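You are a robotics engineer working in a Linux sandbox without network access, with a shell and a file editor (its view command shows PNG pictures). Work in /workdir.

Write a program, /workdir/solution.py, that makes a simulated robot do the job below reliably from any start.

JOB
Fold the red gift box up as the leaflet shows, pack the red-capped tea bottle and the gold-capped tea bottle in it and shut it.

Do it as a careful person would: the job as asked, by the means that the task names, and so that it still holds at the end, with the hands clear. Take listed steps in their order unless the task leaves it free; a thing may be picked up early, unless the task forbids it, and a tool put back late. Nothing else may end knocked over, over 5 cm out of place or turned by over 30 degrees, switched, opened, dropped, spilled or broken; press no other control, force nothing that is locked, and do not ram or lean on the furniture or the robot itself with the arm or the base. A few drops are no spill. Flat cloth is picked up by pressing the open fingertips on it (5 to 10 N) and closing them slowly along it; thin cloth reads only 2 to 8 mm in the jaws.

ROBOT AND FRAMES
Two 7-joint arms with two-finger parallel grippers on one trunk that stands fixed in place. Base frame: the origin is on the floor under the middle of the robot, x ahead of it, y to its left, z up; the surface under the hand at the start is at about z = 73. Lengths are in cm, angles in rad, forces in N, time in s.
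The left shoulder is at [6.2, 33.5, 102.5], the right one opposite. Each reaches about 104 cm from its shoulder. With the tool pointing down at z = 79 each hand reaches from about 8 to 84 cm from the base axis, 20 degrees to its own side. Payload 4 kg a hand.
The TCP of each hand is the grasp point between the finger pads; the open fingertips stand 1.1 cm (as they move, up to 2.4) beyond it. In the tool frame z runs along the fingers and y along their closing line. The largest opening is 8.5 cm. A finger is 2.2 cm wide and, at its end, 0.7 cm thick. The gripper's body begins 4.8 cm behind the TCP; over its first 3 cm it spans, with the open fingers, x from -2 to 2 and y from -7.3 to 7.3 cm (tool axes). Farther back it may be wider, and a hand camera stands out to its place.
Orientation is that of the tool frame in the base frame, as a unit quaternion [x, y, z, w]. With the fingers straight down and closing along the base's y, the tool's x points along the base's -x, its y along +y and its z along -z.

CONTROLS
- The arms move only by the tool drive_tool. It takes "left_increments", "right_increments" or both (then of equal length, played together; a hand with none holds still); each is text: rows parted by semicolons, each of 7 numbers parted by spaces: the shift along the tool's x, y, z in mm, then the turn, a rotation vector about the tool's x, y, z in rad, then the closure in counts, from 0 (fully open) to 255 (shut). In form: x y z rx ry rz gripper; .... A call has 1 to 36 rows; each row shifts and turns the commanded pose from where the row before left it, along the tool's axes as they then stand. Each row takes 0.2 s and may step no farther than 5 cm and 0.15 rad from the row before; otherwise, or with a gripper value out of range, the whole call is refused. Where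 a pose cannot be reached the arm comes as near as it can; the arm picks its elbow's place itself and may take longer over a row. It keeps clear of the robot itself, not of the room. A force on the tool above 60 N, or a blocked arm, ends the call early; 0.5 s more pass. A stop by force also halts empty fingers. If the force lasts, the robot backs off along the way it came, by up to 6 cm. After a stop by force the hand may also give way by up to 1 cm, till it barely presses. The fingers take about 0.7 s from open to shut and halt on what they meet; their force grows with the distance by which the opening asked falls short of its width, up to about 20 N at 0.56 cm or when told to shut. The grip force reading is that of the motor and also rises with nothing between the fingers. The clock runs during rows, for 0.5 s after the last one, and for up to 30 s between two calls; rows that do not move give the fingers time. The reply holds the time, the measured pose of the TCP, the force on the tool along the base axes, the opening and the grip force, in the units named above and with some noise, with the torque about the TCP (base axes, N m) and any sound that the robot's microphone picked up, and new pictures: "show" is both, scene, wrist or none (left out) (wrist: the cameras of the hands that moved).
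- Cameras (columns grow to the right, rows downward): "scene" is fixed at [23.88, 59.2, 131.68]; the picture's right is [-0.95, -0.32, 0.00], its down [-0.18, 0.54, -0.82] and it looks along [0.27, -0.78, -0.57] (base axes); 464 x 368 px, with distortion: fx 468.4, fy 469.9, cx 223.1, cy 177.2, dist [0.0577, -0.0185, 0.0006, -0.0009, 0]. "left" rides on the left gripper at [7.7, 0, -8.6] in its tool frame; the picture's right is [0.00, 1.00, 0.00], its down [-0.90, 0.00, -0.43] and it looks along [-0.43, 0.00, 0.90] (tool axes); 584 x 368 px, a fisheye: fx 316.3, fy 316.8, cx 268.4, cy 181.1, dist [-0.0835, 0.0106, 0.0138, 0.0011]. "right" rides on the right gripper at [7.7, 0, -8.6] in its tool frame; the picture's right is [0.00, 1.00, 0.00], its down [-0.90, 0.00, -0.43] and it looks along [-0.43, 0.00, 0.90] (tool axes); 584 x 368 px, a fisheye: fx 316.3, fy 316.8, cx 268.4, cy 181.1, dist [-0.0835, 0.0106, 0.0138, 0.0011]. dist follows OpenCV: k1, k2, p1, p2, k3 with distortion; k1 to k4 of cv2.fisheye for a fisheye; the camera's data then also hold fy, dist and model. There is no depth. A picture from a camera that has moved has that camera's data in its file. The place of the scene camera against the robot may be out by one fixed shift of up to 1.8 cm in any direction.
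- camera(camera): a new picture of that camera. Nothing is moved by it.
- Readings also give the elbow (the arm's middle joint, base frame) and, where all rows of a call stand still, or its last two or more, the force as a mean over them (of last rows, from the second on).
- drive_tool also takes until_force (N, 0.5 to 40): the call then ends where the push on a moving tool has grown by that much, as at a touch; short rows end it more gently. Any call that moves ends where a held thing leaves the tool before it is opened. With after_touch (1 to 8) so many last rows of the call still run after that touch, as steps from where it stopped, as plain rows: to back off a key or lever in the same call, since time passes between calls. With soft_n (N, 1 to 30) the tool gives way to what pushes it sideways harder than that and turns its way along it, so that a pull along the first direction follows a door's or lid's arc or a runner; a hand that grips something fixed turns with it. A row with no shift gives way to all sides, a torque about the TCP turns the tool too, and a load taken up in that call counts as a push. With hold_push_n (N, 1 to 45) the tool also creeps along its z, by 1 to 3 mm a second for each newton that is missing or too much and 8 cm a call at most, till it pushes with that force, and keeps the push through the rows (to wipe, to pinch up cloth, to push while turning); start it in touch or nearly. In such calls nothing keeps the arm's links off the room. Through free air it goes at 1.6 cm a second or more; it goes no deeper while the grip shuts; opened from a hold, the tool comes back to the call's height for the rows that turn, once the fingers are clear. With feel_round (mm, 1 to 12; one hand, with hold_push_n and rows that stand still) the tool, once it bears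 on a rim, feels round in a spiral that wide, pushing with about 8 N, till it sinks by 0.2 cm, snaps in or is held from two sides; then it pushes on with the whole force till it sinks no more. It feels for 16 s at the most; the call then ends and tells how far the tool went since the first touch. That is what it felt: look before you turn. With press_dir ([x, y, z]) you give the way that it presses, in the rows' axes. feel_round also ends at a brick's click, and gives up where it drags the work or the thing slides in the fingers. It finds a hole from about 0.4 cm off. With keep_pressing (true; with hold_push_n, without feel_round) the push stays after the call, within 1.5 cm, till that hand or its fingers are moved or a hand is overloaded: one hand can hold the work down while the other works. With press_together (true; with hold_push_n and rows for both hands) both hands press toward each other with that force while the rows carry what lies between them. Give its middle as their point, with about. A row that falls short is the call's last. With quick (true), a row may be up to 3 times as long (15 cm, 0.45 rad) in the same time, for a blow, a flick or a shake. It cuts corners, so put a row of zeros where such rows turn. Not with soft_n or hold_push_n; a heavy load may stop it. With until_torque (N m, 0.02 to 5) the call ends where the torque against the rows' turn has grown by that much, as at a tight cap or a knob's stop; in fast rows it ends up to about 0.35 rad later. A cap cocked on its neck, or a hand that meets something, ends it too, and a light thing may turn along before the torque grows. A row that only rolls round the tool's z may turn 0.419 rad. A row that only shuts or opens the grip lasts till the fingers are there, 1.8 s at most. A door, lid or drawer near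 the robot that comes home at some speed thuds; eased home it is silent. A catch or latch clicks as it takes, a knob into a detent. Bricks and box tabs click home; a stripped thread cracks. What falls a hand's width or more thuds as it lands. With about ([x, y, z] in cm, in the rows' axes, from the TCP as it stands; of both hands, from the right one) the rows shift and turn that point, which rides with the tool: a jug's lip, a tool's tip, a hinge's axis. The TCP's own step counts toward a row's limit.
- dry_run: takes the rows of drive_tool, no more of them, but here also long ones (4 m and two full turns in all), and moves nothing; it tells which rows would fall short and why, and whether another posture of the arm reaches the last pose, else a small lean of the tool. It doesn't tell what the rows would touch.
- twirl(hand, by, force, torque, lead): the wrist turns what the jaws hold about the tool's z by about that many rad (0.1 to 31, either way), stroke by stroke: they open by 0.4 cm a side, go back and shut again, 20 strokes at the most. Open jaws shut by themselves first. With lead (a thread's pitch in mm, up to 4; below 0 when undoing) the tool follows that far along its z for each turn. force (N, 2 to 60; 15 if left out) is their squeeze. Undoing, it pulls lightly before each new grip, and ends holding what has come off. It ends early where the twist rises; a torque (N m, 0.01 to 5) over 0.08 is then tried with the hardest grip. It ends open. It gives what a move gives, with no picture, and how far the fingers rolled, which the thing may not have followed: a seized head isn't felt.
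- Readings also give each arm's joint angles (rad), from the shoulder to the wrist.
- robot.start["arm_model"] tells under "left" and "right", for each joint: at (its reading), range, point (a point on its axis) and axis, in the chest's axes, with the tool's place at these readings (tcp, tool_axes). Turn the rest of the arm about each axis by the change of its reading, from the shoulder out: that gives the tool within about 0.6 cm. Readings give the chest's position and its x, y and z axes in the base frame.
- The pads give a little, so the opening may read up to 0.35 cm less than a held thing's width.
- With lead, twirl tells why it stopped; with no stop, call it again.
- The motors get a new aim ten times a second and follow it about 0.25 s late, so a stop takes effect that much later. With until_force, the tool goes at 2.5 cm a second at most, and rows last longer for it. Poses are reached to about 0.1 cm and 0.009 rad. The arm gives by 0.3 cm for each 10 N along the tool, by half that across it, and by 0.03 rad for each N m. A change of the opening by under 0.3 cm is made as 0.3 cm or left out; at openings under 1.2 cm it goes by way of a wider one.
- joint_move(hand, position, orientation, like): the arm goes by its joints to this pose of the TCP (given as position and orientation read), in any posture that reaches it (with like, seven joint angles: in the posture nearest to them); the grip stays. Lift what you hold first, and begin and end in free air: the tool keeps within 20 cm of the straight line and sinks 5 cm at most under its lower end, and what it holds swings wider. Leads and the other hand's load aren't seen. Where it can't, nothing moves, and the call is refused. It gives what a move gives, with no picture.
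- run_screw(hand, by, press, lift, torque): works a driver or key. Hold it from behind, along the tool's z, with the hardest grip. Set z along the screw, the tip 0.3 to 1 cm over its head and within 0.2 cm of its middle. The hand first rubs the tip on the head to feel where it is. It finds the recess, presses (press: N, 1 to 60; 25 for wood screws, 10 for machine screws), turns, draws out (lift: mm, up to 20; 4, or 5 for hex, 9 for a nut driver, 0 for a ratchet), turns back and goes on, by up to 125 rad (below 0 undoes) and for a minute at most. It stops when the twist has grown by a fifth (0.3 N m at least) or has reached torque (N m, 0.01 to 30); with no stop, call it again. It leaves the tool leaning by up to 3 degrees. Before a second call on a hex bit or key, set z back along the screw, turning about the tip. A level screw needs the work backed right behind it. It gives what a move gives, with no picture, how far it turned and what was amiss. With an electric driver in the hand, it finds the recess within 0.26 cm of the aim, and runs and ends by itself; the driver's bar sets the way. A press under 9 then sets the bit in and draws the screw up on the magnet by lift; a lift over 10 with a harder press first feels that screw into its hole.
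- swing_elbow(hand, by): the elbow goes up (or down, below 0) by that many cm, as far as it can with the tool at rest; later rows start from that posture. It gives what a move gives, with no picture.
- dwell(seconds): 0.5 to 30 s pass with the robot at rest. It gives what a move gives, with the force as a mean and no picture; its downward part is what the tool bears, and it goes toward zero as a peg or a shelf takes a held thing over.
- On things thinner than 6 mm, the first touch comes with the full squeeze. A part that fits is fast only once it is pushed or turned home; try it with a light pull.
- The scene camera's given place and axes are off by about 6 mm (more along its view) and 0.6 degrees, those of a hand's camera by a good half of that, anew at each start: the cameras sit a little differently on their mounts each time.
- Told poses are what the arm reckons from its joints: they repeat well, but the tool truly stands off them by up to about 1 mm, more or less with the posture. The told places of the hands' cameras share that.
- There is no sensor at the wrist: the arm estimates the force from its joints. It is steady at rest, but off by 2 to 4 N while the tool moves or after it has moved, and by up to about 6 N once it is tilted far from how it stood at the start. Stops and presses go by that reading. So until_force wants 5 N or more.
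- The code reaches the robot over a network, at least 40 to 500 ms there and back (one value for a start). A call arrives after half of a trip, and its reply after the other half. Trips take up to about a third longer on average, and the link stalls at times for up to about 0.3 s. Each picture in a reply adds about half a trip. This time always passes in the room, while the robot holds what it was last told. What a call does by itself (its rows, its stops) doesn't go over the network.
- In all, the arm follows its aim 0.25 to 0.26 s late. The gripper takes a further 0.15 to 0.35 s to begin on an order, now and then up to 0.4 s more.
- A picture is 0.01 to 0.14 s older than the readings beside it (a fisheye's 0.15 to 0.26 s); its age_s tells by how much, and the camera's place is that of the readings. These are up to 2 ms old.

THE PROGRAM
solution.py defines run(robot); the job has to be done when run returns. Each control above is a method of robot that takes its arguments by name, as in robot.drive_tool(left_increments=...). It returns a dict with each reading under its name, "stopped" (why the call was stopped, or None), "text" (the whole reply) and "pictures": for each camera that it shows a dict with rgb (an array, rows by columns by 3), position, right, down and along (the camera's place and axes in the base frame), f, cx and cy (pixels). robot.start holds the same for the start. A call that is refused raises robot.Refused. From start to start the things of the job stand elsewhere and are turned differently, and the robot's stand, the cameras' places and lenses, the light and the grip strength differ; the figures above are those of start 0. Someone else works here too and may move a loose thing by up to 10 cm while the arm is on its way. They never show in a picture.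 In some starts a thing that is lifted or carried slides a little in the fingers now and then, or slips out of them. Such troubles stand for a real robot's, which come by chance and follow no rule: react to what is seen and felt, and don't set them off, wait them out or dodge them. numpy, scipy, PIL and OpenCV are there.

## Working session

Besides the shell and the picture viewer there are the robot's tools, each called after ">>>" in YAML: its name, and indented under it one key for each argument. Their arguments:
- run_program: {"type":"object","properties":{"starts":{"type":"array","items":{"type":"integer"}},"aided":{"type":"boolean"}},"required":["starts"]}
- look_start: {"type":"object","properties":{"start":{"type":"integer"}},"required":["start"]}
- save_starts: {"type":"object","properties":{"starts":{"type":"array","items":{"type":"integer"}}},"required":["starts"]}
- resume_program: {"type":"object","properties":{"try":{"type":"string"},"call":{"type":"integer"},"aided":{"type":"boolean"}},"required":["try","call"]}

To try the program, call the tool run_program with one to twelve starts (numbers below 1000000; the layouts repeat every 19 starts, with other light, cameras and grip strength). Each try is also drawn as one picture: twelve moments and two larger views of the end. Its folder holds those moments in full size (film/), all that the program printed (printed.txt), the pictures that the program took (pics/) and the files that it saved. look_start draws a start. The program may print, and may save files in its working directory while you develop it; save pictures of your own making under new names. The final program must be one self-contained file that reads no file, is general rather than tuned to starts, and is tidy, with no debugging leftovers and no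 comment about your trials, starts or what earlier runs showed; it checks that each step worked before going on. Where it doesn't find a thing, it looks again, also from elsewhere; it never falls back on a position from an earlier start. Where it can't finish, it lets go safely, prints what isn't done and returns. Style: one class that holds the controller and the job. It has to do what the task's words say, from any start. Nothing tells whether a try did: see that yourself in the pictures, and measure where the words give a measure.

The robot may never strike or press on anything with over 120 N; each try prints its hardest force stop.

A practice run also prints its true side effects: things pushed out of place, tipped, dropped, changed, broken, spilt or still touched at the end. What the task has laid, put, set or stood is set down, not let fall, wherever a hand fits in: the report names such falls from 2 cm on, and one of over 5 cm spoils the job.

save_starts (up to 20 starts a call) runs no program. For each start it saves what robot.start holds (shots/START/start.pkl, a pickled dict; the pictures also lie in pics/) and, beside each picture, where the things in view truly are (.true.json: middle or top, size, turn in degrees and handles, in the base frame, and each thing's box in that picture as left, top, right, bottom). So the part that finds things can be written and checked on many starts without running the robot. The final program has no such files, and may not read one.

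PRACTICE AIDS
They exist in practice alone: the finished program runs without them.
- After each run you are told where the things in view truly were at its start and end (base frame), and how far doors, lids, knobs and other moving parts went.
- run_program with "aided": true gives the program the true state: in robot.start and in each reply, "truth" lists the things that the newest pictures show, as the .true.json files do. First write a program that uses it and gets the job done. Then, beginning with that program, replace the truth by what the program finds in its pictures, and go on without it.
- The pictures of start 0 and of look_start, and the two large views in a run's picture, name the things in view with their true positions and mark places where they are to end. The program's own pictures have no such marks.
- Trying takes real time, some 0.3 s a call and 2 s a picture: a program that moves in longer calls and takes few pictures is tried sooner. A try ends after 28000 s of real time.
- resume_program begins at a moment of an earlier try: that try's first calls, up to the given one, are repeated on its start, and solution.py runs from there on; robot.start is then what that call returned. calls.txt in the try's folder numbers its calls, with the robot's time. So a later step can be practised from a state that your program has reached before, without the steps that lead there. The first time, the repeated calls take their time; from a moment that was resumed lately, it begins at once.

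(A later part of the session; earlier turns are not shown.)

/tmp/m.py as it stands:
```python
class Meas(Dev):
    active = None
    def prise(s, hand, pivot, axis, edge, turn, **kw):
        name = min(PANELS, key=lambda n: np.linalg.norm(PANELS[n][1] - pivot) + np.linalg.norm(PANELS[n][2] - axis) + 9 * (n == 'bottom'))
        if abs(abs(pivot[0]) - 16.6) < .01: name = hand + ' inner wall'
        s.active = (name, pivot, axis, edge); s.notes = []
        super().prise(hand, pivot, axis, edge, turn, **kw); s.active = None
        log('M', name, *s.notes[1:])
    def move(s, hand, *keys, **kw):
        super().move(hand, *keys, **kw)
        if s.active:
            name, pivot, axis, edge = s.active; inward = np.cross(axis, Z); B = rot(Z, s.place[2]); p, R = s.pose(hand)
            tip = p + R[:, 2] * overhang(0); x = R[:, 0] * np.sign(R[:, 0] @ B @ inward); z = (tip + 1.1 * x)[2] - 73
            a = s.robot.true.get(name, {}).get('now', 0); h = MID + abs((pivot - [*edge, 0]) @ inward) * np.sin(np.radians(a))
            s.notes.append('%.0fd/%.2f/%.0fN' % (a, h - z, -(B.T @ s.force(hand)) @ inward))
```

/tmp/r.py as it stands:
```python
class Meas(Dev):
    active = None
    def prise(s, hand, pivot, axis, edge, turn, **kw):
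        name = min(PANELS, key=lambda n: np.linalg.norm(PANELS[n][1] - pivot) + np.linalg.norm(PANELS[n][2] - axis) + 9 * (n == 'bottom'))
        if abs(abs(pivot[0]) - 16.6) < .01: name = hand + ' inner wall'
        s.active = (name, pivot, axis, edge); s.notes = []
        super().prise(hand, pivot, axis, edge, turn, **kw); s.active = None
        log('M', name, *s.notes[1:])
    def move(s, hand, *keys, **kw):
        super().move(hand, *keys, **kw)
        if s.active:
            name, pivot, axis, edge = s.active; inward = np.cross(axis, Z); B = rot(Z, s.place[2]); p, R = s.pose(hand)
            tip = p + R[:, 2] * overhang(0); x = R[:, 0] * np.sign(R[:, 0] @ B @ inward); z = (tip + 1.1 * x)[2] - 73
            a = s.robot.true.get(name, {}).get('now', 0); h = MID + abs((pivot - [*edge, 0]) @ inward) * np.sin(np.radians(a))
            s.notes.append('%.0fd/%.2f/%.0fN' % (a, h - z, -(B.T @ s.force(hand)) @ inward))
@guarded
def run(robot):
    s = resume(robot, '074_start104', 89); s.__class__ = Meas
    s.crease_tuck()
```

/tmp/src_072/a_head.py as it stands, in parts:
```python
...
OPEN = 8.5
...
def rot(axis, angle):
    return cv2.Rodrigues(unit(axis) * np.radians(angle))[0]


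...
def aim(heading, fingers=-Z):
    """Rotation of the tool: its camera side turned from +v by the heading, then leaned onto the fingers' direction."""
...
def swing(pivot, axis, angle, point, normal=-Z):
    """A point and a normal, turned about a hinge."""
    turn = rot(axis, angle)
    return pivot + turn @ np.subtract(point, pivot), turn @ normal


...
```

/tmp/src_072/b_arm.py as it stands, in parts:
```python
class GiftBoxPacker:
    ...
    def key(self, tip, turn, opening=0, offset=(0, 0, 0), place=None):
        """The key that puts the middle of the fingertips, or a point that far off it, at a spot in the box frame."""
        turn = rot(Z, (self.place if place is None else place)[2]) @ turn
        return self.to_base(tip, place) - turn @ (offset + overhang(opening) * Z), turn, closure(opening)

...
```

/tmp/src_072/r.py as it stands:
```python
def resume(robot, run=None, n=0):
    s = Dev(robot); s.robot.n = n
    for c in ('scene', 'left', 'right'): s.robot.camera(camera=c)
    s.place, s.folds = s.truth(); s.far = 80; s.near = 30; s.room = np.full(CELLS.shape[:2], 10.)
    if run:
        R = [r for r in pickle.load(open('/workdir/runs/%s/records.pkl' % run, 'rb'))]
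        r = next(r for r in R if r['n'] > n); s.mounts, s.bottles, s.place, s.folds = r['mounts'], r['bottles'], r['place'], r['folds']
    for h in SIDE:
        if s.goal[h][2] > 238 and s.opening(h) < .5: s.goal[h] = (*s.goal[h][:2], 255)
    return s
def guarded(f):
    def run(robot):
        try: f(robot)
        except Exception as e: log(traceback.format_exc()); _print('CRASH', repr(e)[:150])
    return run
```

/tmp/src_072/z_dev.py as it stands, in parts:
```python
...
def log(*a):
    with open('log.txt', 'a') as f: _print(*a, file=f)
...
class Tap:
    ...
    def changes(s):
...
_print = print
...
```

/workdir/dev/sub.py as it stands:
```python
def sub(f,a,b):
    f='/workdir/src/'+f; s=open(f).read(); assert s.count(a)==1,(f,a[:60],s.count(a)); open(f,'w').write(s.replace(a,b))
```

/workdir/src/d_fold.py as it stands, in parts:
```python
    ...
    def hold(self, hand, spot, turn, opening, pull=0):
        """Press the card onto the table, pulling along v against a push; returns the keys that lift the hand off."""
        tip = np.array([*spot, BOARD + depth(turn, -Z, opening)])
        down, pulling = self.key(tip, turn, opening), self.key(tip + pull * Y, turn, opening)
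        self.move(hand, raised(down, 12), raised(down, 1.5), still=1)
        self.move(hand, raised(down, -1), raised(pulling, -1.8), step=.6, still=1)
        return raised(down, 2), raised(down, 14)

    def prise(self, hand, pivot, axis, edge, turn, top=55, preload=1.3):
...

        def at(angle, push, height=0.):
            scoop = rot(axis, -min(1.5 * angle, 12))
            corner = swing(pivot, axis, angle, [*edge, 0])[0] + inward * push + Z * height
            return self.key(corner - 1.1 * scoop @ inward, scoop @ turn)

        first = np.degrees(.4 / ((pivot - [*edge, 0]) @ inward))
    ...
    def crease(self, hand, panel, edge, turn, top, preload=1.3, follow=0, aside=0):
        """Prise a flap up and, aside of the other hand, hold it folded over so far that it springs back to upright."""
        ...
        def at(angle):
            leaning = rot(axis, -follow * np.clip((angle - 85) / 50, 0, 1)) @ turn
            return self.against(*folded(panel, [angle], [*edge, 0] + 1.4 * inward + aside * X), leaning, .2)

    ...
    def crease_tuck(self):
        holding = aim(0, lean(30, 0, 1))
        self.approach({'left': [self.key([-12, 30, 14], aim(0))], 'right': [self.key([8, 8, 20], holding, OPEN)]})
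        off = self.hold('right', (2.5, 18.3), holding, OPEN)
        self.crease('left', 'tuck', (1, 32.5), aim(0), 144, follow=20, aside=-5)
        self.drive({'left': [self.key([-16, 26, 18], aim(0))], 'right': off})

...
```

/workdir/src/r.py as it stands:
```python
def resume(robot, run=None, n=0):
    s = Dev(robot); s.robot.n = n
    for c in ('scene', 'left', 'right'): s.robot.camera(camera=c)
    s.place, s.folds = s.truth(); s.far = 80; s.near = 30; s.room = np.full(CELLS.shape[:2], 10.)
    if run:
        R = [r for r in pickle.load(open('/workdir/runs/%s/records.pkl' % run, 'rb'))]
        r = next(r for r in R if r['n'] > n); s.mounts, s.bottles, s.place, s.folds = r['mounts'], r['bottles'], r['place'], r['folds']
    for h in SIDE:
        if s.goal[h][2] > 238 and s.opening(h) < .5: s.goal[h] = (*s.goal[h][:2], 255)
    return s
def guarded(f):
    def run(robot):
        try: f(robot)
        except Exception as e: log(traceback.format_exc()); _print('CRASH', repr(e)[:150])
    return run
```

```bash
cd /workdir; python3 - <<'E'
import sys; sys.path.insert(0,'dev')
from sub import sub
sub('d_fold.py','''        def at(angle, push, height=0.):
            scoop = rot(axis, -min(1.5 * angle, 12))
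            corner = swing(pivot, axis, angle, [*edge, 0])[0] + inward * push + Z * height
            return self.key(corner - 1.1 * scoop @ inward, scoop @ turn)
''','''        def at(angle, push, height=0.):
            return self.key(swing(pivot, axis, angle, [*edge, 0])[0] + inward * (push - 1.1) + Z * height, turn)
''')
sub('d_fold.py',"self.crease('left', 'tuck', (1, 32.5), aim(0), 144, follow=20, aside=-5)","self.crease('left', 'tuck', (-3.5, 32.5), aim(0), 144, follow=20, aside=-3.5)")
sub('d_fold.py',"off = self.hold('right', (2.5, 18.3), holding, OPEN)","off = self.hold('right', (-2, 18.3), holding, OPEN, pull=.3)")
sub('d_fold.py',"""{'left': [self.key([-12, 30, 14], aim(0))], 'right': [self.key([8, 8, 20], holding, OPEN)]}""","""{'left': [self.key([-14, 30, 14], aim(0))], 'right': [self.key([6, 8, 20], holding, OPEN)]}""")
E
dev/mk.sh src/z_dev.py src/r.py /tmp/r.py
```

```text
1344 solution.py
```

>>> resume_program:
  try: "074_start104"
  call: 89
  aided: true

```text
start 104: the program ran to its end; ended at 238 s after 22 calls; force stops 0; side effects: none; picture: runs/076_start104/film.png
truly, at the start (base frame, cm): red gift box middle [42.7, 0.8, 73.1], turned -85.0 degrees; red-capped tea bottle middle [49.4, 37.6, 80.3], turned -170.0 degrees; red gift box inside top [43.1, 0.8, 73.3], turned -85.0 degrees; gold-capped tea bottle middle [70.6, -25.3, 80.3], turned -93.0 degrees; red bottle cap middle [49.4, 37.6, 87.2], turned -170.0 degrees; yellow lane tag middle [50.5, -72.7, 75.7], turned -90.0 degrees; tag rack middle [50.5, -81.5, 73.9], turned -90.0 degrees; red gift box left inner wall middle [40.8, 21.0, 73.1], turned to 0.0 degrees (shut 90.0, open 0.0); red gift box left wall top middle [41.2, 17.4, 73.1], turned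 to 0.0 degrees (shut 90.0, open 0.0); red gift box left back ear middle [51.4, 14.0, 73.1], turned to 0.0 degrees (shut 90.0, open 0.0); red gift box left outer wall middle [41.5, 13.7, 73.1], turned to 0.0 degrees (shut 90.0, open 0.0); red gift box left lid wing middle [61.7, 13.7, 73.1], turned to 0.0 degrees (shut 90.0, open 0.0); red gift box left front ear middle [31.7, 12.1, 73.1], turned to -0.0 degrees (shut 90.0, open 0.0); red gift box back wall middle [52.8, 1.8, 73.1], turned to -0.0 degrees (shut 90.0, open 0.0); red gift box lid middle [62.6, 2.7, 73.1], turned to -0.0 degrees (shut 90.0, open 0.0); red gift box front wall middle [32.8, -0.2, 73.1], turned to 0.0 degrees (shut 90.0, open 0.0)
truly, at the end (base frame, cm): red gift box middle [37.9, 5.8, 73.2], turned -88.0 degrees; red-capped tea bottle middle [62.8, 45.2, 80.3], turned -170.0 degrees; gold-capped tea bottle middle [63.1, -44.3, 80.3], turned -95.0 degrees; red gift box tuck flap middle [64.7, 6.7, 76.1], turned to 83.8 degrees (shut 90.0, open 0.0); red gift box lid middle [57.9, 6.5, 73.2], turned to 0.0 degrees (shut 90.0, open 0.0); red gift box back wall middle [48.0, 6.2, 73.2], turned to -0.0 degrees (shut 90.0, open 0.0); red gift box left lid wing middle [57.7, 17.5, 73.2], turned to 0.1 degrees (shut 90.0, open 0.0); red gift box right lid wing middle [58.4, -4.5, 73.2], turned to 0.1 degrees (shut 90.0, open 0.0); red gift box left back ear middle [47.5, 18.5, 73.2], turned to 0.0 degrees (shut 90.0, open 0.0); red gift box right back ear middle [48.3, -6.2, 73.2], turned to 0.0 degrees (shut 90.0, open 0.0); red bottle cap middle [62.8, 45.2, 87.2], turned -170.0 degrees; red gift box left outer wall middle [37.5, 18.8, 73.2], turned to 0.0 degrees (shut 90.0, open 0.0);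 red gift box right outer wall middle [38.4, -7.1, 73.2], turned to 0.0 degrees (shut 90.0, open 0.0); red gift box front wall middle [30.5, 5.6, 76.4], turned to 77.4 degrees (shut 90.0, open 0.0); red gift box left inner wall middle [37.3, 26.2, 73.2], turned to -0.0 degrees (shut 90.0, open 0.0); red gift box right wall top middle [38.5, -10.8, 73.2], turned to -0.0 degrees (shut 90.0, open 0.0)
truly, parts that move: red gift box left inner wall turns from 90 (shut) to 0 (open) degrees: 0 at the start, 0 to 0 on the way, -0 at the end; red gift box left wall top turns from 90 (shut) to 0 (open) degrees: 0 at the start, 0 to 0 on the way, 0 at the end; red gift box left back ear turns from 90 (shut) to 0 (open) degrees: 0 at the start, 0 to 0 on the way, 0 at the end; red gift box left outer wall turns from 90 (shut) to 0 (open) degrees: 0 at the start, 0 to 0 on the way, 0 at the end; red gift box left lid wing turns from 90 (shut) to 0 (open) degrees: 0 at the start, 0 to 0.1 on the way, 0.1 at the end; red gift box left front ear turns from 90 (shut) to 0 (open) degrees: -0 at the start, -0 to -0 on the way, 0 at the end; red gift box back wall turns from 90 (shut) to 0 (open) degrees: -0 at the start, -0 to -0 on the way, -0 at the end; red gift box lid turns from 90 (shut) to 0 (open) degrees: -0 at the start, -0 to -0 on the way, 0 at the end
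```

```bash
cd /workdir; cut -c1-260 runs/076_start104/log.txt | grep -v '^  File\|^    ' | tail -22
```

```text
[92 0s] resume:1313 | 
   ! taken
[93 197s] approach:596 L(-14.1 30.0 13.9) F(0 0 0) R(5.8 8.0 20.0) F(1 1 1) | 
[94 199s] hold:635 R(-2.1 18.2 2.3) F(1 1 -1) | 
[95 202s] hold:636 R(-2.3 18.5 0.7) F(4 -7 24) | @38.2,6.1,-90
[96 204s] prise:647 L(-3.7 34.9 1.0) F(0 -0 -1) | 
[97 207s] prise:648 L(-3.9 33.6 0.3) F(-0 17 -0) | @38.1,6.0,-89 tuck=4
[98 208s] prise:649 L(-3.9 33.6 0.8) F(-2 15 0) | tuck=9
[99 210s] prise:650 L(-3.8 34.6 0.4) F(-1 -1 -1) | tuck=1
[100 212s] prise:651 L(-4.0 33.4 0.4) F(0 17 -2) | @37.9,5.9,-88 tuck=6
[101 213s] prise:653 L(-3.9 33.4 0.8) F(-1 17 -1) | tuck=10
[102 215s] prise:653 L(-3.9 33.1 1.8) F(-1 15 0) | tuck=19
[103 216s] prise:653 L(-3.9 32.8 2.6) F(-1 12 0) | tuck=28
[104 217s] prise:653 L(-3.9 32.3 3.5) F(-1 11 3) | tuck=38
[105 219s] prise:653 L(-3.9 31.6 4.2) F(-0 9 2) | tuck=47
[106 220s] prise:653 L(-3.9 31.0 4.8) F(-1 6 3) | tuck=55
[107 222s] prise:653 L(-3.8 30.1 5.2) F(-1 6 3) | tuck=65
M tuck 4d/0.29/17N 9d/0.31/15N 1d/-0.16/-1N 6d/0.38/17N 10d/0.38/17N 19d/0.37/15N 28d/0.36/12N 38d/0.35/11N 47d/0.33/9N 55d/0.31/6N 65d/0.37/6N
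[108 226s] crease:665 L(-7.2 22.8 3.1) F(2 2 2) | tuck=143
[109 232s] crease:666 | 
[110 236s] crease:668 L(-7.2 31.5 13.9) F(1 1 0) | tuck=84
[111 238s] crease_tuck:731 L(-16.1 26.0 17.9) F(1 -0 0) R(-2.1 18.3 14.8) F(1 1 -1) | 
```

```bash
cd /workdir; cat /tmp/m.py > /tmp/r.py; cat >> /tmp/r.py <<'E'
def run(robot):
    job = Meas(robot)
    try: job.run()
    except Exception as e: log(traceback.format_exc()); _print('CRASH', repr(e)[:150])
    log('END', job.robot.changes())
E
dev/mk.sh src/z_dev.py /tmp/r.py
```

```text
1330 solution.py
```

>>> run_program:
  starts: [753,773,793,813,833,853,873,893,913,935,955,978]
  aided: true

```text
start 753: the program ran to its end; ended at 1201 s after 480 calls; force stops 0; side effects: none; picture: runs/077_start753/film.png
truly, at the start (base frame, cm): red gift box middle [41.5, 5.2, 73.1], turned -87.0 degrees; red-capped tea bottle middle [52.2, 29.7, 80.3], turned 90.0 degrees; red gift box inside top [41.9, 5.2, 73.3], turned -87.0 degrees; gold-capped tea bottle middle [59.8, -26.5, 80.3], turned 177.0 degrees; gold bottle cap middle [59.8, -26.5, 87.2], turned 177.0 degrees; red bottle cap middle [52.2, 29.7, 87.2], turned 90.0 degrees; red gift box right back ear middle [52.0, -6.7, 73.1], turned to 0.0 degrees (shut 90.0, open 0.0); red gift box right inner wall middle [42.5, -15.1, 73.1], turned to 0.0 degrees (shut 90.0, open 0.0); red gift box right wall top middle [42.3, -11.5, 73.1], turned to 0.0 degrees (shut 90.0, open 0.0); red gift box right outer wall middle [42.1, -7.8, 73.1], turned to 0.0 degrees (shut 90.0, open 0.0); red gift box right lid wing middle [62.1, -4.9, 73.1], turned to 0.0 degrees (shut 90.0, open 0.0); red gift box left inner wall middle [40.5, 25.4, 73.1], turned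 to 0.0 degrees (shut 90.0, open 0.0); red gift box left wall top middle [40.7, 21.8, 73.1], turned to 0.0 degrees (shut 90.0, open 0.0); red gift box left back ear middle [50.8, 17.9, 73.1], turned to 0.0 degrees (shut 90.0, open 0.0); red gift box left outer wall middle [40.9, 18.1, 73.1], turned to 0.0 degrees (shut 90.0, open 0.0); red gift box right front ear middle [32.2, -7.6, 73.1], turned to -0.0 degrees (shut 90.0, open 0.0)
truly, at the end (base frame, cm): red gift box left wall top middle [50.7, 9.2, 79.9], turned to 83.2 degrees (shut 90.0, open 0.0); red gift box right wall top middle [50.4, -9.4, 79.9], turned to 89.0 degrees (shut 90.0, open 0.0); red gift box left lid wing middle [50.6, 8.2, 77.1], turned to 93.1 degrees (shut 90.0, open 0.0); red gift box left outer wall middle [50.7, 9.5, 76.5], turned to 89.6 degrees (shut 90.0, open 0.0); red gift box left inner wall middle [50.6, 8.8, 76.6], turned to 96.2 degrees (shut 90.0, open 0.0); red gift box right lid wing middle [50.4, -8.5, 77.1], turned to 93.6 degrees (shut 90.0, open 0.0); red gift box right outer wall middle [50.4, -9.8, 76.5], turned to 89.6 degrees (shut 90.0, open 0.0); red gift box right inner wall middle [50.4, -9.1, 76.6], turned to 90.4 degrees (shut 90.0, open 0.0); red gift box lid middle [50.6, -0.1, 79.6], turned to 90.9 degrees (shut 90.0, open 0.0); red gift box front wall middle [43.8, 0.0, 76.5], turned to 89.3 degrees (shut 90.0, open 0.0); red gift box back wall middle [57.2, -0.2, 76.5], turned to 91.1 degrees (shut 90.0, open 0.0)
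truly, parts that move: red gift box right back ear turns from 90 (shut) to 0 (open) degrees: 0 at the start, -0.2 to 149.2 on the way, 89.6 at the end; red gift box right inner wall turns from 90 (shut) to 0 (open) degrees: 0 at the start, 0 to 154.6 on the way, 90.4 at the end; red gift box right wall top turns from 90 (shut) to 0 (open) degrees: 0 at the start, 0 to 90.3 on the way, 89 at the end; red gift box right outer wall turns from 90 (shut) to 0 (open) degrees: 0 at the start, -0.1 to 90.5 on the way, 89.6 at the end; red gift box right lid wing turns from 90 (shut) to 0 (open) degrees: 0 at the start, 0 to 159.5 on the way, 93.6 at the end; red gift box left inner wall turns from 90 (shut) to 0 (open) degrees: 0 at the start, 0 to 154.3 on the way, 96.2 at the end; red gift box left wall top turns from 90 (shut) to 0 (open) degrees: 0 at the start, 0 to 84.4 on the way, 83.2 at the end; red gift box left back ear turns from 90 (shut) to 0 (open) degrees: 0 at the start, -0.2 to 149.2 on the way, 89.6 at the end
The box is folded up, packed with both bottles and shut.

start 773: the program ran to its end; ended at 1358 s after 488 calls; force stops 0; side effects: none; picture: runs/077_start773/film.png
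truly, at the start (base frame, cm): red gift box middle [51.6, -1.8, 73.1], turned -124.0 degrees; red-capped tea bottle middle [73.8, 23.2, 80.3], turned -74.0 degrees; red gift box inside top [51.9, -2.0, 73.3], turned -124.0 degrees; gold-capped tea bottle middle [68.3, -30.6, 80.3], turned 96.0 degrees; red bottle cap middle [73.8, 23.2, 87.2], turned -74.0 degrees; red gift box left inner wall middle [62.9, 15.1, 73.1], turned to 0.0 degrees (shut 90.0, open 0.0); red gift box left front ear middle [50.2, 14.0, 73.1], turned to -0.0 degrees (shut 90.0, open 0.0); red gift box left wall top middle [60.9, 12.1, 73.1], turned to 0.0 degrees (shut 90.0, open 0.0); yellow lane tag middle [55.5, -77.7, 75.7], turned -90.0 degrees; red gift box left outer wall middle [58.8, 9.0, 73.1], turned to 0.0 degrees (shut 90.0, open 0.0); tag rack middle [55.5, -86.5, 73.9], turned -90.0 degrees; red gift box left back ear middle [66.7, 2.9, 73.1], turned to 0.0 degrees (shut 90.0, open 0.0); red gift box front wall middle [43.3, 3.8, 73.1], turned to 0.0 degrees (shut 90.0, open 0.0); ice tube middle [56.0, 56.5, 76.3], turned -90.0 degrees; red tasting sign middle [47.0, 57.0, 77.4], turned -90.0 degrees; ice tube cap middle [64.5, 56.5, 73.8], turned -90.0 degrees
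truly, at the end (base frame, cm): red gift box left wall top middle [50.8, 9.0, 79.9], turned to 85.0 degrees (shut 90.0, open 0.0); red gift box right wall top middle [50.8, -9.6, 79.9], turned to 86.8 degrees (shut 90.0, open 0.0); red gift box left lid wing middle [50.8, 8.0, 77.1], turned to 93.4 degrees (shut 90.0, open 0.0); red gift box left outer wall middle [50.8, 9.3, 76.5], turned to 89.6 degrees (shut 90.0, open 0.0); red gift box left inner wall middle [50.8, 8.6, 76.6], turned to 94.4 degrees (shut 90.0, open 0.0); red gift box right lid wing middle [50.8, -8.7, 77.1], turned to 93.5 degrees (shut 90.0, open 0.0); red gift box right outer wall middle [50.8, -10.0, 76.5], turned to 89.6 degrees (shut 90.0, open 0.0); red gift box right inner wall middle [50.8, -9.3, 76.6], turned to 92.6 degrees (shut 90.0, open 0.0); red gift box lid middle [50.9, -0.3, 79.6], turned to 90.9 degrees (shut 90.0, open 0.0); red gift box front wall middle [44.1, -0.3, 76.5], turned to 89.2 degrees (shut 90.0, open 0.0); red gift box back wall middle [57.5, -0.3, 76.5], turned to 91.1 degrees (shut 90.0, open 0.0)
truly, parts that move: red gift box left inner wall turns from 90 (shut) to 0 (open) degrees: 0 at the start, 0 to 154.7 on the way, 94.4 at the end; red gift box left front ear turns from 90 (shut) to 0 (open) degrees: -0 at the start, -0.6 to 152 on the way, 89.6 at the end; red gift box left wall top turns from 90 (shut) to 0 (open) degrees: 0 at the start, 0 to 86.2 on the way, 85 at the end; red gift box left outer wall turns from 90 (shut) to 0 (open) degrees: 0 at the start, 0 to 90.5 on the way, 89.6 at the end; red gift box left back ear turns from 90 (shut) to 0 (open) degrees: 0 at the start, -0.1 to 151.5 on the way, 89.6 at the end; red gift box front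 wall turns from 90 (shut) to 0 (open) degrees: 0 at the start, 0 to 134.5 on the way, 89.2 at the end; red gift box right front ear turns from 90 (shut) to 0 (open) degrees: -0 at the start, -0.6 to 148 on the way, 89.6 at the end; red gift box right back ear turns from 90 (shut) to 0 (open) degrees: 0 at the start, -0.2 to 149.3 on the way, 89.6 at the end
The box is folded up, packed with both bottles and shut.

start 793: the program ran to its end; ended at 1173 s after 476 calls; force stops 0; side effects: none; picture: runs/077_start793/film.png
truly, at the start (base frame, cm): red gift box middle [49.0, 5.0, 73.1], turned 148.0 degrees; red-capped tea bottle middle [53.8, 32.3, 80.3], turned -15.0 degrees; red gift box inside top [48.8, 4.6, 73.3], turned 148.0 degrees; gold-capped tea bottle middle [36.7, -30.5, 80.3], turned -108.0 degrees; red bottle cap middle [53.8, 32.3, 87.2], turned -15.0 degrees; gold bottle cap middle [36.7, -30.5, 87.2], turned -108.0 degrees; red gift box lid middle [38.3, -11.9, 73.1], turned to 0.0 degrees (shut 90.0, open 0.0); red gift box left lid wing middle [47.6, -17.9, 73.1], turned to 0.0 degrees (shut 90.0, open 0.0); red gift box back wall middle [43.6, -3.5, 73.1], turned to -0.0 degrees (shut 90.0, open 0.0); red gift box left back ear middle [54.1, -10.0, 73.1], turned to 0.0 degrees (shut 90.0, open 0.0); red gift box tuck flap middle [33.2, -19.9, 73.1], turned to -0.0 degrees (shut 90.0, open 0.0); red gift box right front ear middle [44.0, 20.0, 73.1], turned to -0.0 degrees (shut 90.0, open 0.0); red gift box right lid wing middle [29.0, -6.1, 73.1], turned to 0.0 degrees (shut 90.0, open 0.0); red gift box front wall middle [54.4, 13.4, 73.1], turned to 0.0 degrees (shut 90.0, open 0.0); red gift box left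 outer wall middle [60.0, -2.0, 73.1], turned to 0.0 degrees (shut 90.0, open 0.0); red gift box right back ear middle [33.3, 3.2, 73.1], turned to 0.0 degrees (shut 90.0, open 0.0)
truly, at the end (base frame, cm): red gift box left wall top middle [50.5, 8.8, 79.9], turned to 84.3 degrees (shut 90.0, open 0.0); red gift box right wall top middle [50.5, -9.8, 79.9], turned to 90.1 degrees (shut 90.0, open 0.0); red gift box left lid wing middle [50.5, 7.9, 77.1], turned to 93.1 degrees (shut 90.0, open 0.0); red gift box left outer wall middle [50.5, 9.1, 76.5], turned to 89.6 degrees (shut 90.0, open 0.0); red gift box left inner wall middle [50.5, 8.4, 76.6], turned to 95.1 degrees (shut 90.0, open 0.0); red gift box right lid wing middle [50.4, -8.9, 77.1], turned to 92.6 degrees (shut 90.0, open 0.0); red gift box right outer wall middle [50.5, -10.2, 76.5], turned to 89.6 degrees (shut 90.0, open 0.0); red gift box right inner wall middle [50.5, -9.4, 76.5], turned to 89.2 degrees (shut 90.0, open 0.0); red gift box lid middle [50.5, -0.5, 79.6], turned to 90.9 degrees (shut 90.0, open 0.0); red gift box front wall middle [43.7, -0.5, 76.5], turned to 89.2 degrees (shut 90.0, open 0.0); red gift box back wall middle [57.1, -0.5, 76.5], turned to 91.1 degrees (shut 90.0, open 0.0); gift box leaflet middle [84.1, 0.0, 86.3], turned -90.0 degrees
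truly, parts that move: red gift box lid turns from 90 (shut) to 0 (open) degrees: 0 at the start, -106.2 to 90.9 on the way, 90.9 at the end; red gift box left lid wing turns from 90 (shut) to 0 (open) degrees: 0 at the start, 0 to 158.4 on the way, 93.1 at the end; red gift box back wall turns from 90 (shut) to 0 (open) degrees: -0 at the start, -0 to 134.5 on the way, 91.1 at the end; red gift box left back ear turns from 90 (shut) to 0 (open) degrees: 0 at the start, -0.4 to 150 on the way, 89.6 at the end; red gift box tuck flap turns from 90 (shut) to 0 (open) degrees: -0 at the start, -0 to 145.6 on the way, 88.8 at the end; red gift box right front ear turns from 90 (shut) to 0 (open) degrees: -0 at the start, -4.9 to 149.4 on the way, 89.6 at the end; red gift box right lid wing turns from 90 (shut) to 0 (open) degrees: 0 at the start, 0 to 158.4 on the way, 92.6 at the end; red gift box front wall turns from 90 (shut) to 0 (open) degrees: 0 at the start, 0 to 137.3 on the way, 89.2 at the end
The box is folded up, packed with both bottles and shut.

start 813: the program ran to its end; ended at 1222 s after 515 calls; force stops 0; side effects: none; picture: runs/077_start813/film.png
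truly, at the start (base frame, cm): red gift box middle [49.3, -1.0, 73.1], turned -120.0 degrees; red-capped tea bottle middle [52.1, 32.2, 80.3], turned 71.0 degrees; red gift box inside top [49.7, -1.2, 73.3], turned -120.0 degrees; gold-capped tea bottle middle [56.6, -32.2, 80.3], turned 78.0 degrees; red bottle cap middle [52.1, 32.2, 87.2], turned 71.0 degrees; gold bottle cap middle [56.6, -32.2, 87.2], turned 78.0 degrees; red gift box left front ear middle [47.0, 14.6, 73.1], turned to -0.0 degrees (shut 90.0, open 0.0); red gift box left inner wall middle [59.6, 16.5, 73.1], turned to 0.0 degrees (shut 90.0, open 0.0); red gift box left wall top middle [57.8, 13.4, 73.1], turned to 0.0 degrees (shut 90.0, open 0.0); red gift box right back ear middle [51.7, -16.7, 73.1], turned to 0.0 degrees (shut 90.0, open 0.0); red gift box left outer wall middle [55.9, 10.2, 73.1], turned to 0.0 degrees (shut 90.0, open 0.0); red gift box right inner wall middle [39.1, -18.5, 73.1], turned to 0.0 degrees (shut 90.0, open 0.0); red gift box right wall top middle [40.9, -15.4, 73.1], turned to 0.0 degrees (shut 90.0, open 0.0); red gift box right lid wing middle [61.1, -20.7, 73.1], turned to 0.0 degrees (shut 90.0, open 0.0); red gift box right outer wall middle [42.8, -12.2, 73.1], turned to 0.0 degrees (shut 90.0, open 0.0); red gift box front wall middle [40.7, 4.1, 73.1], turned to 0.0 degrees (shut 90.0, open 0.0)
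truly, at the end (base frame, cm): red gift box left wall top middle [51.2, 8.7, 79.9], turned to 87.0 degrees (shut 90.0, open 0.0); red gift box right wall top middle [50.9, -9.9, 79.8], turned to 90.6 degrees (shut 90.0, open 0.0); red gift box left lid wing middle [51.1, 7.8, 77.1], turned to 93.1 degrees (shut 90.0, open 0.0); red gift box left outer wall middle [51.2, 9.1, 76.5], turned to 89.6 degrees (shut 90.0, open 0.0); red gift box left inner wall middle [51.2, 8.4, 76.6], turned to 92.4 degrees (shut 90.0, open 0.0); red gift box right lid wing middle [50.9, -9.0, 77.1], turned to 92.0 degrees (shut 90.0, open 0.0); red gift box right outer wall middle [50.9, -10.2, 76.5], turned to 89.6 degrees (shut 90.0, open 0.0); red gift box right inner wall middle [50.9, -9.5, 76.5], turned to 88.7 degrees (shut 90.0, open 0.0); red gift box lid middle [51.1, -0.6, 79.6], turned to 90.9 degrees (shut 90.0, open 0.0); red gift box front wall middle [44.3, -0.5, 76.5], turned to 89.2 degrees (shut 90.0, open 0.0); red gift box back wall middle [57.7, -0.7, 76.5], turned to 91.1 degrees (shut 90.0, open 0.0)
truly, parts that move: red gift box left front ear turns from 90 (shut) to 0 (open) degrees: -0 at the start, -0 to 150.5 on the way, 89.6 at the end; red gift box left inner wall turns from 90 (shut) to 0 (open) degrees: 0 at the start, 0 to 154.6 on the way, 92.4 at the end; red gift box left wall top turns from 90 (shut) to 0 (open) degrees: 0 at the start, 0 to 88.3 on the way, 87 at the end; red gift box right back ear turns from 90 (shut) to 0 (open) degrees: 0 at the start, 0 to 148.3 on the way, 89.6 at the end; red gift box left outer wall turns from 90 (shut) to 0 (open) degrees: 0 at the start, 0 to 90.5 on the way, 89.6 at the end; red gift box right inner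 wall turns from 90 (shut) to 0 (open) degrees: 0 at the start, 0 to 154.7 on the way, 88.7 at the end; red gift box right wall top turns from 90 (shut) to 0 (open) degrees: 0 at the start, 0 to 92.2 on the way, 90.6 at the end; red gift box right lid wing turns from 90 (shut) to 0 (open) degrees: 0 at the start, 0 to 157.3 on the way, 92 at the end
While trying to pack the red-capped bottle: stopped in row 5 (left hand): the held thing left the tool; the commanded pose is now the measured one.
The box is folded up, packed with both bottles and shut.

start 833: the program ran to its end; ended at 1243 s after 472 calls; force stops 0; side effects: none; picture: runs/077_start833/film.png
truly, at the start (base frame, cm): red gift box middle [40.5, -5.6, 73.1], turned -78.0 degrees; red-capped tea bottle middle [35.8, 27.6, 80.3], turned 14.0 degrees; red gift box inside top [40.9, -5.5, 73.3], turned -78.0 degrees; gold-capped tea bottle middle [52.8, -43.7, 80.3], turned 90.0 degrees; gold bottle cap middle [52.8, -43.7, 87.2], turned 90.0 degrees; red bottle cap middle [35.8, 27.6, 87.2], turned 14.0 degrees; red gift box left lid wing middle [57.9, 9.3, 73.1], turned to 0.0 degrees (shut 90.0, open 0.0); red gift box left back ear middle [47.7, 8.5, 73.1], turned to 0.0 degrees (shut 90.0, open 0.0); red gift box lid middle [60.1, -1.6, 73.1], turned to -0.0 degrees (shut 90.0, open 0.0); red gift box back wall middle [50.4, -3.6, 73.1], turned to -0.0 degrees (shut 90.0, open 0.0); red gift box left outer wall middle [37.9, 7.1, 73.1], turned to 0.0 degrees (shut 90.0, open 0.0); red gift box left wall top middle [37.1, 10.7, 73.1], turned to 0.0 degrees (shut 90.0, open 0.0); red gift box left inner wall middle [36.4, 14.3, 73.1], turned to 0.0 degrees (shut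 90.0, open 0.0); red gift box tuck flap middle [69.4, 0.4, 73.1], turned to -0.0 degrees (shut 90.0, open 0.0); red gift box right inner wall middle [44.7, -25.5, 73.1], turned to 0.0 degrees (shut 90.0, open 0.0); red gift box right wall top middle [43.9, -22.0, 73.1], turned to 0.0 degrees (shut 90.0, open 0.0)
truly, at the end (base frame, cm): red gift box left wall top middle [50.7, 8.9, 79.9], turned to 82.4 degrees (shut 90.0, open 0.0); red gift box right wall top middle [50.5, -9.7, 79.9], turned to 86.3 degrees (shut 90.0, open 0.0); red gift box left lid wing middle [50.7, 8.0, 77.1], turned to 93.5 degrees (shut 90.0, open 0.0); red gift box left outer wall middle [50.8, 9.3, 76.5], turned to 89.6 degrees (shut 90.0, open 0.0); red gift box left inner wall middle [50.7, 8.6, 76.6], turned to 96.9 degrees (shut 90.0, open 0.0); red gift box right lid wing middle [50.5, -8.7, 77.1], turned to 93.7 degrees (shut 90.0, open 0.0); red gift box right outer wall middle [50.5, -10.0, 76.5], turned to 89.6 degrees (shut 90.0, open 0.0); red gift box right inner wall middle [50.5, -9.3, 76.6], turned to 93.1 degrees (shut 90.0, open 0.0); red gift box lid middle [50.6, -0.4, 79.6], turned to 90.9 degrees (shut 90.0, open 0.0); red gift box front wall middle [43.9, -0.3, 76.5], turned to 89.2 degrees (shut 90.0, open 0.0); red gift box back wall middle [57.2, -0.5, 76.5], turned to 91.1 degrees (shut 90.0, open 0.0); gift box leaflet middle [84.3, -6.4, 86.3], turned -89.0 degrees
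truly, parts that move: red gift box left lid wing turns from 90 (shut) to 0 (open) degrees: 0 at the start, 0 to 159.3 on the way, 93.5 at the end; red gift box left back ear turns from 90 (shut) to 0 (open) degrees: 0 at the start, -0.3 to 151.8 on the way, 89.6 at the end; red gift box lid turns from 90 (shut) to 0 (open) degrees: -0 at the start, -105.5 to 90.9 on the way, 90.9 at the end; red gift box back wall turns from 90 (shut) to 0 (open) degrees: -0 at the start, -0 to 134.4 on the way, 91.1 at the end; red gift box left outer wall turns from 90 (shut) to 0 (open) degrees: 0 at the start, 0 to 90.4 on the way, 89.6 at the end; red gift box left wall top turns from 90 (shut) to 0 (open) degrees: 0 at the start, 0 to 83.7 on the way, 82.4 at the end; red gift box left inner wall turns from 90 (shut) to 0 (open) degrees: 0 at the start, 0 to 154.7 on the way, 96.9 at the end; red gift box tuck flap turns from 90 (shut) to 0 (open) degrees: -0 at the start, -0 to 144.5 on the way, 88.7 at the end
The box is folded up, packed with both bottles and shut.

start 853: the program ran to its end; ended at 1172 s after 486 calls; force stops 0; side effects: none; picture: runs/077_start853/film.png
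truly, at the start (base frame, cm): red gift box middle [42.8, -6.0, 73.1], turned -62.0 degrees; red-capped tea bottle middle [42.8, 32.6, 80.3], turned -109.0 degrees; red gift box inside top [43.2, -5.8, 73.3], turned -62.0 degrees; gold-capped tea bottle middle [54.8, -36.3, 80.3], turned 125.0 degrees; gold bottle cap middle [54.8, -36.3, 87.2], turned 125.0 degrees; red bottle cap middle [42.8, 32.6, 87.2], turned -109.0 degrees; red gift box right inner wall middle [52.4, -23.9, 73.1], turned to 0.0 degrees (shut 90.0, open 0.0); red gift box right wall top middle [50.7, -20.7, 73.1], turned to 0.0 degrees (shut 90.0, open 0.0); red gift box right front ear middle [39.9, -21.5, 73.1], turned to -0.0 degrees (shut 90.0, open 0.0); red gift box right outer wall middle [49.0, -17.5, 73.1], turned to 0.0 degrees (shut 90.0, open 0.0); red gift box left back ear middle [45.7, 9.5, 73.1], turned to 0.0 degrees (shut 90.0, open 0.0); red gift box left wall top middle [34.9, 8.7, 73.1], turned to 0.0 degrees (shut 90.0, open 0.0); red gift box left outer wall middle [36.7, 5.5, 73.1], turned to 0.0 degrees (shut 90.0, open 0.0); red gift box left inner wall middle [33.2, 11.9, 73.1], turned to 0.0 degrees (shut 90.0, open 0.0); red gift box left lid wing middle [55.3, 13.2, 73.1], turned to 0.0 degrees (shut 90.0, open 0.0); red gift box back wall middle [51.7, -1.2, 73.1], turned to -0.0 degrees (shut 90.0, open 0.0)
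truly, at the end (base frame, cm): red gift box middle [50.8, -0.5, 73.1], turned -91.0 degrees; red gift box left wall top middle [50.9, 8.8, 79.9], turned to 82.6 degrees (shut 90.0, open 0.0); red gift box right wall top middle [50.7, -9.8, 79.9], turned to 88.2 degrees (shut 90.0, open 0.0); red gift box left lid wing middle [50.9, 7.8, 77.1], turned to 93.8 degrees (shut 90.0, open 0.0); red gift box left outer wall middle [50.9, 9.2, 76.5], turned to 89.6 degrees (shut 90.0, open 0.0); red gift box left inner wall middle [50.9, 8.4, 76.6], turned to 96.8 degrees (shut 90.0, open 0.0); red gift box right lid wing middle [50.7, -8.9, 77.1], turned to 92.7 degrees (shut 90.0, open 0.0); red gift box right outer wall middle [50.7, -10.1, 76.5], turned to 89.6 degrees (shut 90.0, open 0.0); red gift box right inner wall middle [50.7, -9.4, 76.6], turned to 91.2 degrees (shut 90.0, open 0.0); red gift box lid middle [50.8, -0.5, 79.6], turned to 90.9 degrees (shut 90.0, open 0.0); red gift box front wall middle [44.0, -0.4, 76.5], turned to 89.2 degrees (shut 90.0, open 0.0); red gift box back wall middle [57.4, -0.6, 76.5], turned to 91.1 degrees (shut 90.0, open 0.0)
truly, parts that move: red gift box right inner wall turns from 90 (shut) to 0 (open) degrees: 0 at the start, 0 to 154.7 on the way, 91.2 at the end; red gift box right wall top turns from 90 (shut) to 0 (open) degrees: 0 at the start, 0 to 89.7 on the way, 88.2 at the end; red gift box right front ear turns from 90 (shut) to 0 (open) degrees: -0 at the start, -0 to 147.8 on the way, 89.6 at the end; red gift box right outer wall turns from 90 (shut) to 0 (open) degrees: 0 at the start, -0.1 to 90.5 on the way, 89.6 at the end; red gift box left back ear turns from 90 (shut) to 0 (open) degrees: 0 at the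 start, 0 to 151.2 on the way, 89.6 at the end; red gift box left wall top turns from 90 (shut) to 0 (open) degrees: 0 at the start, 0 to 83.8 on the way, 82.6 at the end; red gift box left outer wall turns from 90 (shut) to 0 (open) degrees: 0 at the start, 0 to 90.5 on the way, 89.6 at the end; red gift box left inner wall turns from 90 (shut) to 0 (open) degrees: 0 at the start, 0 to 154.6 on the way, 96.8 at the end
The box is folded up, packed with both bottles and shut.

start 873: the program ran to its end; ended at 1173 s after 509 calls; force stops 0; side effects: none; picture: runs/077_start873/film.png
truly, at the start (base frame, cm): red gift box middle [43.7, 0.7, 73.1], turned -102.0 degrees; red-capped tea bottle middle [46.2, 36.7, 80.3], turned 89.0 degrees; red gift box inside top [44.1, 0.7, 73.3], turned -102.0 degrees; gold-capped tea bottle middle [38.7, -36.0, 80.3], turned 55.0 degrees; red bottle cap middle [46.2, 36.7, 87.2], turned 89.0 degrees; gold bottle cap middle [38.7, -36.0, 87.2], turned 55.0 degrees; red gift box right back ear middle [50.9, -13.3, 73.1], turned to 0.0 degrees (shut 90.0, open 0.0); red gift box right wall top middle [40.3, -15.6, 73.1], turned to 0.0 degrees (shut 90.0, open 0.0); red gift box right inner wall middle [39.6, -19.2, 73.1], turned to 0.0 degrees (shut 90.0, open 0.0); red gift box right lid wing middle [61.1, -14.1, 73.1], turned to 0.0 degrees (shut 90.0, open 0.0); red gift box right outer wall middle [41.1, -12.0, 73.1], turned to 0.0 degrees (shut 90.0, open 0.0); red gift box left inner wall middle [47.8, 20.6, 73.1], turned to 0.0 degrees (shut 90.0, open 0.0); red gift box left wall top middle [47.1, 17.1, 73.1], turned to 0.0 degrees (shut 90.0, open 0.0); red gift box left outer wall middle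 [46.3, 13.5, 73.1], turned to 0.0 degrees (shut 90.0, open 0.0); red gift box back wall middle [53.6, -1.3, 73.1], turned to -0.0 degrees (shut 90.0, open 0.0); red gift box left back ear middle [55.9, 10.8, 73.1], turned to 0.0 degrees (shut 90.0, open 0.0)
truly, at the end (base frame, cm): red gift box left wall top middle [50.6, 8.8, 79.9], turned to 89.9 degrees (shut 90.0, open 0.0); red gift box right wall top middle [51.0, -9.9, 79.9], turned to 88.5 degrees (shut 90.0, open 0.0); red gift box left lid wing middle [50.6, 7.8, 77.1], turned to 93.0 degrees (shut 90.0, open 0.0); red gift box left outer wall middle [50.6, 9.1, 76.5], turned to 89.6 degrees (shut 90.0, open 0.0); red gift box left inner wall middle [50.6, 8.4, 76.5], turned to 89.4 degrees (shut 90.0, open 0.0); red gift box right lid wing middle [51.0, -8.9, 77.1], turned to 93.5 degrees (shut 90.0, open 0.0); red gift box right outer wall middle [51.0, -10.2, 76.5], turned to 89.6 degrees (shut 90.0, open 0.0); red gift box right inner wall middle [51.0, -9.5, 76.6], turned to 90.9 degrees (shut 90.0, open 0.0); red gift box lid middle [50.8, -0.6, 79.6], turned to 90.9 degrees (shut 90.0, open 0.0); red gift box front wall middle [44.1, -0.7, 76.5], turned to 89.2 degrees (shut 90.0, open 0.0); red gift box back wall middle [57.4, -0.4, 76.5], turned to 91.1 degrees (shut 90.0, open 0.0); gift box leaflet middle [88.9, -12.0, 86.3], turned -92.0 degrees
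truly, parts that move: red gift box right back ear turns from 90 (shut) to 0 (open) degrees: 0 at the start, -0.6 to 146.7 on the way, 89.6 at the end; red gift box right wall top turns from 90 (shut) to 0 (open) degrees: 0 at the start, 0 to 90 on the way, 88.5 at the end; red gift box right inner wall turns from 90 (shut) to 0 (open) degrees: 0 at the start, 0 to 154.6 on the way, 90.9 at the end; red gift box right lid wing turns from 90 (shut) to 0 (open) degrees: 0 at the start, 0 to 158.9 on the way, 93.5 at the end; red gift box right outer wall turns from 90 (shut) to 0 (open) degrees: 0 at the start, -0.1 to 90.5 on the way, 89.6 at the end; red gift box left inner wall turns from 90 (shut) to 0 (open) degrees: 0 at the start, 0 to 150.8 on the way, 89.4 at the end; red gift box left wall top turns from 90 (shut) to 0 (open) degrees: 0 at the start, 0 to 91.2 on the way, 89.9 at the end; red gift box left outer wall turns from 90 (shut) to 0 (open) degrees: 0 at the start, 0 to 90.5 on the way, 89.6 at the end
While trying to pack the red-capped bottle: stopped in row 4 (left hand): the held thing left the tool; the commanded pose is now the measured one.
The box is folded up, packed with both bottles and shut.

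start 893: the program ran to its end; ended at 1280 s after 487 calls; force stops 0; side effects: none; picture: runs/077_start893/film.png
truly, at the start (base frame, cm): red gift box middle [31.9, -11.8, 73.1], turned -88.0 degrees; red-capped tea bottle middle [47.5, 17.4, 80.3], turned -165.0 degrees; red gift box inside top [32.3, -11.8, 73.3], turned -88.0 degrees; gold-capped tea bottle middle [58.3, -36.6, 80.3], turned 162.0 degrees; gold bottle cap middle [58.3, -36.6, 87.2], turned 162.0 degrees; red bottle cap middle [47.5, 17.4, 87.2], turned -165.0 degrees; red gift box left lid wing middle [51.6, -0.1, 73.1], turned to 0.0 degrees (shut 90.0, open 0.0); red gift box right back ear middle [42.3, -23.8, 73.1], turned to 0.0 degrees (shut 90.0, open 0.0); red gift box right lid wing middle [52.4, -22.1, 73.1], turned to 0.0 degrees (shut 90.0, open 0.0); red gift box right inner wall middle [32.7, -32.1, 73.1], turned to 0.0 degrees (shut 90.0, open 0.0); red gift box left back ear middle [41.4, 0.9, 73.1], turned to 0.0 degrees (shut 90.0, open 0.0); red gift box right wall top middle [32.5, -28.5, 73.1], turned to 0.0 degrees (shut 90.0, open 0.0); red gift box right outer wall middle [32.4, -24.8, 73.1], turned to 0.0 degrees (shut 90.0, open 0.0); red gift box left inner wall middle [31.1, 8.5, 73.1], turned to 0.0 degrees (shut 90.0, open 0.0); red gift box lid middle [51.8, -11.1, 73.1], turned to -0.0 degrees (shut 90.0, open 0.0); red gift box left wall top middle [31.3, 4.9, 73.1], turned to 0.0 degrees (shut 90.0, open 0.0)
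truly, at the end (base frame, cm): red gift box left wall top middle [50.7, 9.2, 79.9], turned to 79.4 degrees (shut 90.0, open 0.0); red gift box right wall top middle [50.3, -9.5, 79.9], turned to 90.1 degrees (shut 90.0, open 0.0); red gift box left lid wing middle [50.7, 8.2, 77.1], turned to 94.0 degrees (shut 90.0, open 0.0); red gift box left outer wall middle [50.7, 9.5, 76.5], turned to 89.7 degrees (shut 90.0, open 0.0); red gift box left inner wall middle [50.7, 8.8, 76.7], turned to 99.8 degrees (shut 90.0, open 0.0); red gift box right lid wing middle [50.3, -8.5, 77.1], turned to 93.8 degrees (shut 90.0, open 0.0); red gift box right outer wall middle [50.3, -9.8, 76.5], turned to 89.6 degrees (shut 90.0, open 0.0); red gift box right inner wall middle [50.3, -9.1, 76.5], turned to 89.3 degrees (shut 90.0, open 0.0); red gift box lid middle [50.5, -0.2, 79.6], turned to 90.9 degrees (shut 90.0, open 0.0); red gift box front wall middle [43.8, 0.0, 76.5], turned to 89.3 degrees (shut 90.0, open 0.0); red gift box back wall middle [57.2, -0.3, 76.5], turned to 91.1 degrees (shut 90.0, open 0.0); gift box leaflet middle [78.9, -8.4, 86.3], turned -88.0 degrees
truly, parts that move: red gift box left lid wing turns from 90 (shut) to 0 (open) degrees: 0 at the start, 0 to 159 on the way, 94 at the end; red gift box right back ear turns from 90 (shut) to 0 (open) degrees: 0 at the start, -0.7 to 149.3 on the way, 89.6 at the end; red gift box right lid wing turns from 90 (shut) to 0 (open) degrees: 0 at the start, 0 to 159.6 on the way, 93.8 at the end; red gift box right inner wall turns from 90 (shut) to 0 (open) degrees: 0 at the start, 0 to 154.7 on the way, 89.3 at the end; red gift box left back ear turns from 90 (shut) to 0 (open) degrees: 0 at the start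, -0.6 to 150.4 on the way, 89.6 at the end; red gift box right wall top turns from 90 (shut) to 0 (open) degrees: 0 at the start, 0 to 91.6 on the way, 90.1 at the end; red gift box right outer wall turns from 90 (shut) to 0 (open) degrees: 0 at the start, -0.1 to 90.5 on the way, 89.6 at the end; red gift box left inner wall turns from 90 (shut) to 0 (open) degrees: 0 at the start, 0 to 154.7 on the way, 99.8 at the end
The box is folded up, packed with both bottles and shut.

start 913: the program ran to its end; ended at 1135 s after 477 calls; force stops 0; side effects: none; picture: runs/077_start913/film.png
truly, at the start (base frame, cm): red gift box middle [48.9, 3.2, 73.1], turned -178.0 degrees; red-capped tea bottle middle [57.6, 35.8, 80.3], turned 145.0 degrees; red gift box inside top [48.9, 2.8, 73.3], turned -178.0 degrees; gold-capped tea bottle middle [52.3, -40.4, 80.3], turned 162.0 degrees; red bottle cap middle [57.6, 35.8, 87.2], turned 145.0 degrees; gold bottle cap middle [52.3, -40.4, 87.2], turned 162.0 degrees; red gift box lid middle [49.6, -16.7, 73.1], turned to 0.0 degrees (shut 90.0, open 0.0); red gift box tuck flap middle [49.9, -26.2, 73.1], turned to -0.0 degrees (shut 90.0, open 0.0); red gift box front wall middle [48.6, 13.2, 73.1], turned to 0.0 degrees (shut 90.0, open 0.0); red gift box left lid wing middle [60.6, -16.5, 73.1], turned to 0.0 degrees (shut 90.0, open 0.0); red gift box right lid wing middle [38.6, -17.2, 73.1], turned to 0.0 degrees (shut 90.0, open 0.0); red gift box left front ear middle [60.9, 13.6, 73.1], turned to -0.0 degrees (shut 90.0, open 0.0); red gift box back wall middle [49.2, -6.8, 73.1], turned to -0.0 degrees (shut 90.0, open 0.0); red gift box right front ear middle [36.3, 12.7, 73.1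], turned to -0.0 degrees (shut 90.0, open 0.0); red gift box left back ear middle [61.5, -6.3, 73.1], turned to 0.0 degrees (shut 90.0, open 0.0); red gift box right back ear middle [36.9, -7.1, 73.1], turned to 0.0 degrees (shut 90.0, open 0.0)
truly, at the end (base frame, cm): red gift box left wall top middle [50.6, 8.8, 79.9], turned to 80.3 degrees (shut 90.0, open 0.0); red gift box right wall top middle [50.7, -9.9, 79.9], turned to 84.8 degrees (shut 90.0, open 0.0); red gift box left lid wing middle [50.6, 7.9, 77.1], turned to 92.6 degrees (shut 90.0, open 0.0); red gift box left outer wall middle [50.6, 9.1, 76.5], turned to 89.7 degrees (shut 90.0, open 0.0); red gift box left inner wall middle [50.6, 8.4, 76.7], turned to 99.0 degrees (shut 90.0, open 0.0); red gift box right lid wing middle [50.7, -8.9, 77.1], turned to 93.2 degrees (shut 90.0, open 0.0); red gift box right outer wall middle [50.7, -10.2, 76.5], turned to 89.6 degrees (shut 90.0, open 0.0); red gift box right inner wall middle [50.7, -9.5, 76.6], turned to 94.6 degrees (shut 90.0, open 0.0); red gift box lid middle [50.7, -0.5, 79.6], turned to 90.9 degrees (shut 90.0, open 0.0); red gift box front wall middle [43.9, -0.6, 76.5], turned to 89.2 degrees (shut 90.0, open 0.0); red gift box back wall middle [57.3, -0.5, 76.5], turned to 91.1 degrees (shut 90.0, open 0.0); gift box leaflet middle [84.1, 0.0, 86.3], turned -90.0 degrees
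truly, parts that move: red gift box lid turns from 90 (shut) to 0 (open) degrees: 0 at the start, -108 to 90.9 on the way, 90.9 at the end; red gift box tuck flap turns from 90 (shut) to 0 (open) degrees: -0 at the start, -0 to 145.1 on the way, 88.8 at the end; red gift box front wall turns from 90 (shut) to 0 (open) degrees: 0 at the start, 0 to 136.4 on the way, 89.2 at the end; red gift box left lid wing turns from 90 (shut) to 0 (open) degrees: 0 at the start, 0 to 158.9 on the way, 92.6 at the end; red gift box right lid wing turns from 90 (shut) to 0 (open) degrees: 0 at the start, 0 to 159.3 on the way, 93.2 at the end; red gift box left front ear turns from 90 (shut) to 0 (open) degrees: -0 at the start, -3.5 to 151.2 on the way, 89.6 at the end; red gift box back wall turns from 90 (shut) to 0 (open) degrees: -0 at the start, -0 to 134.4 on the way, 91.1 at the end; red gift box right front ear turns from 90 (shut) to 0 (open) degrees: -0 at the start, -3.5 to 148.1 on the way, 89.6 at the end
The box is folded up, packed with both bottles and shut.

start 935: the program ran to its end; ended at 1265 s after 498 calls; force stops 0; side effects: none; picture: runs/077_start935/film.png
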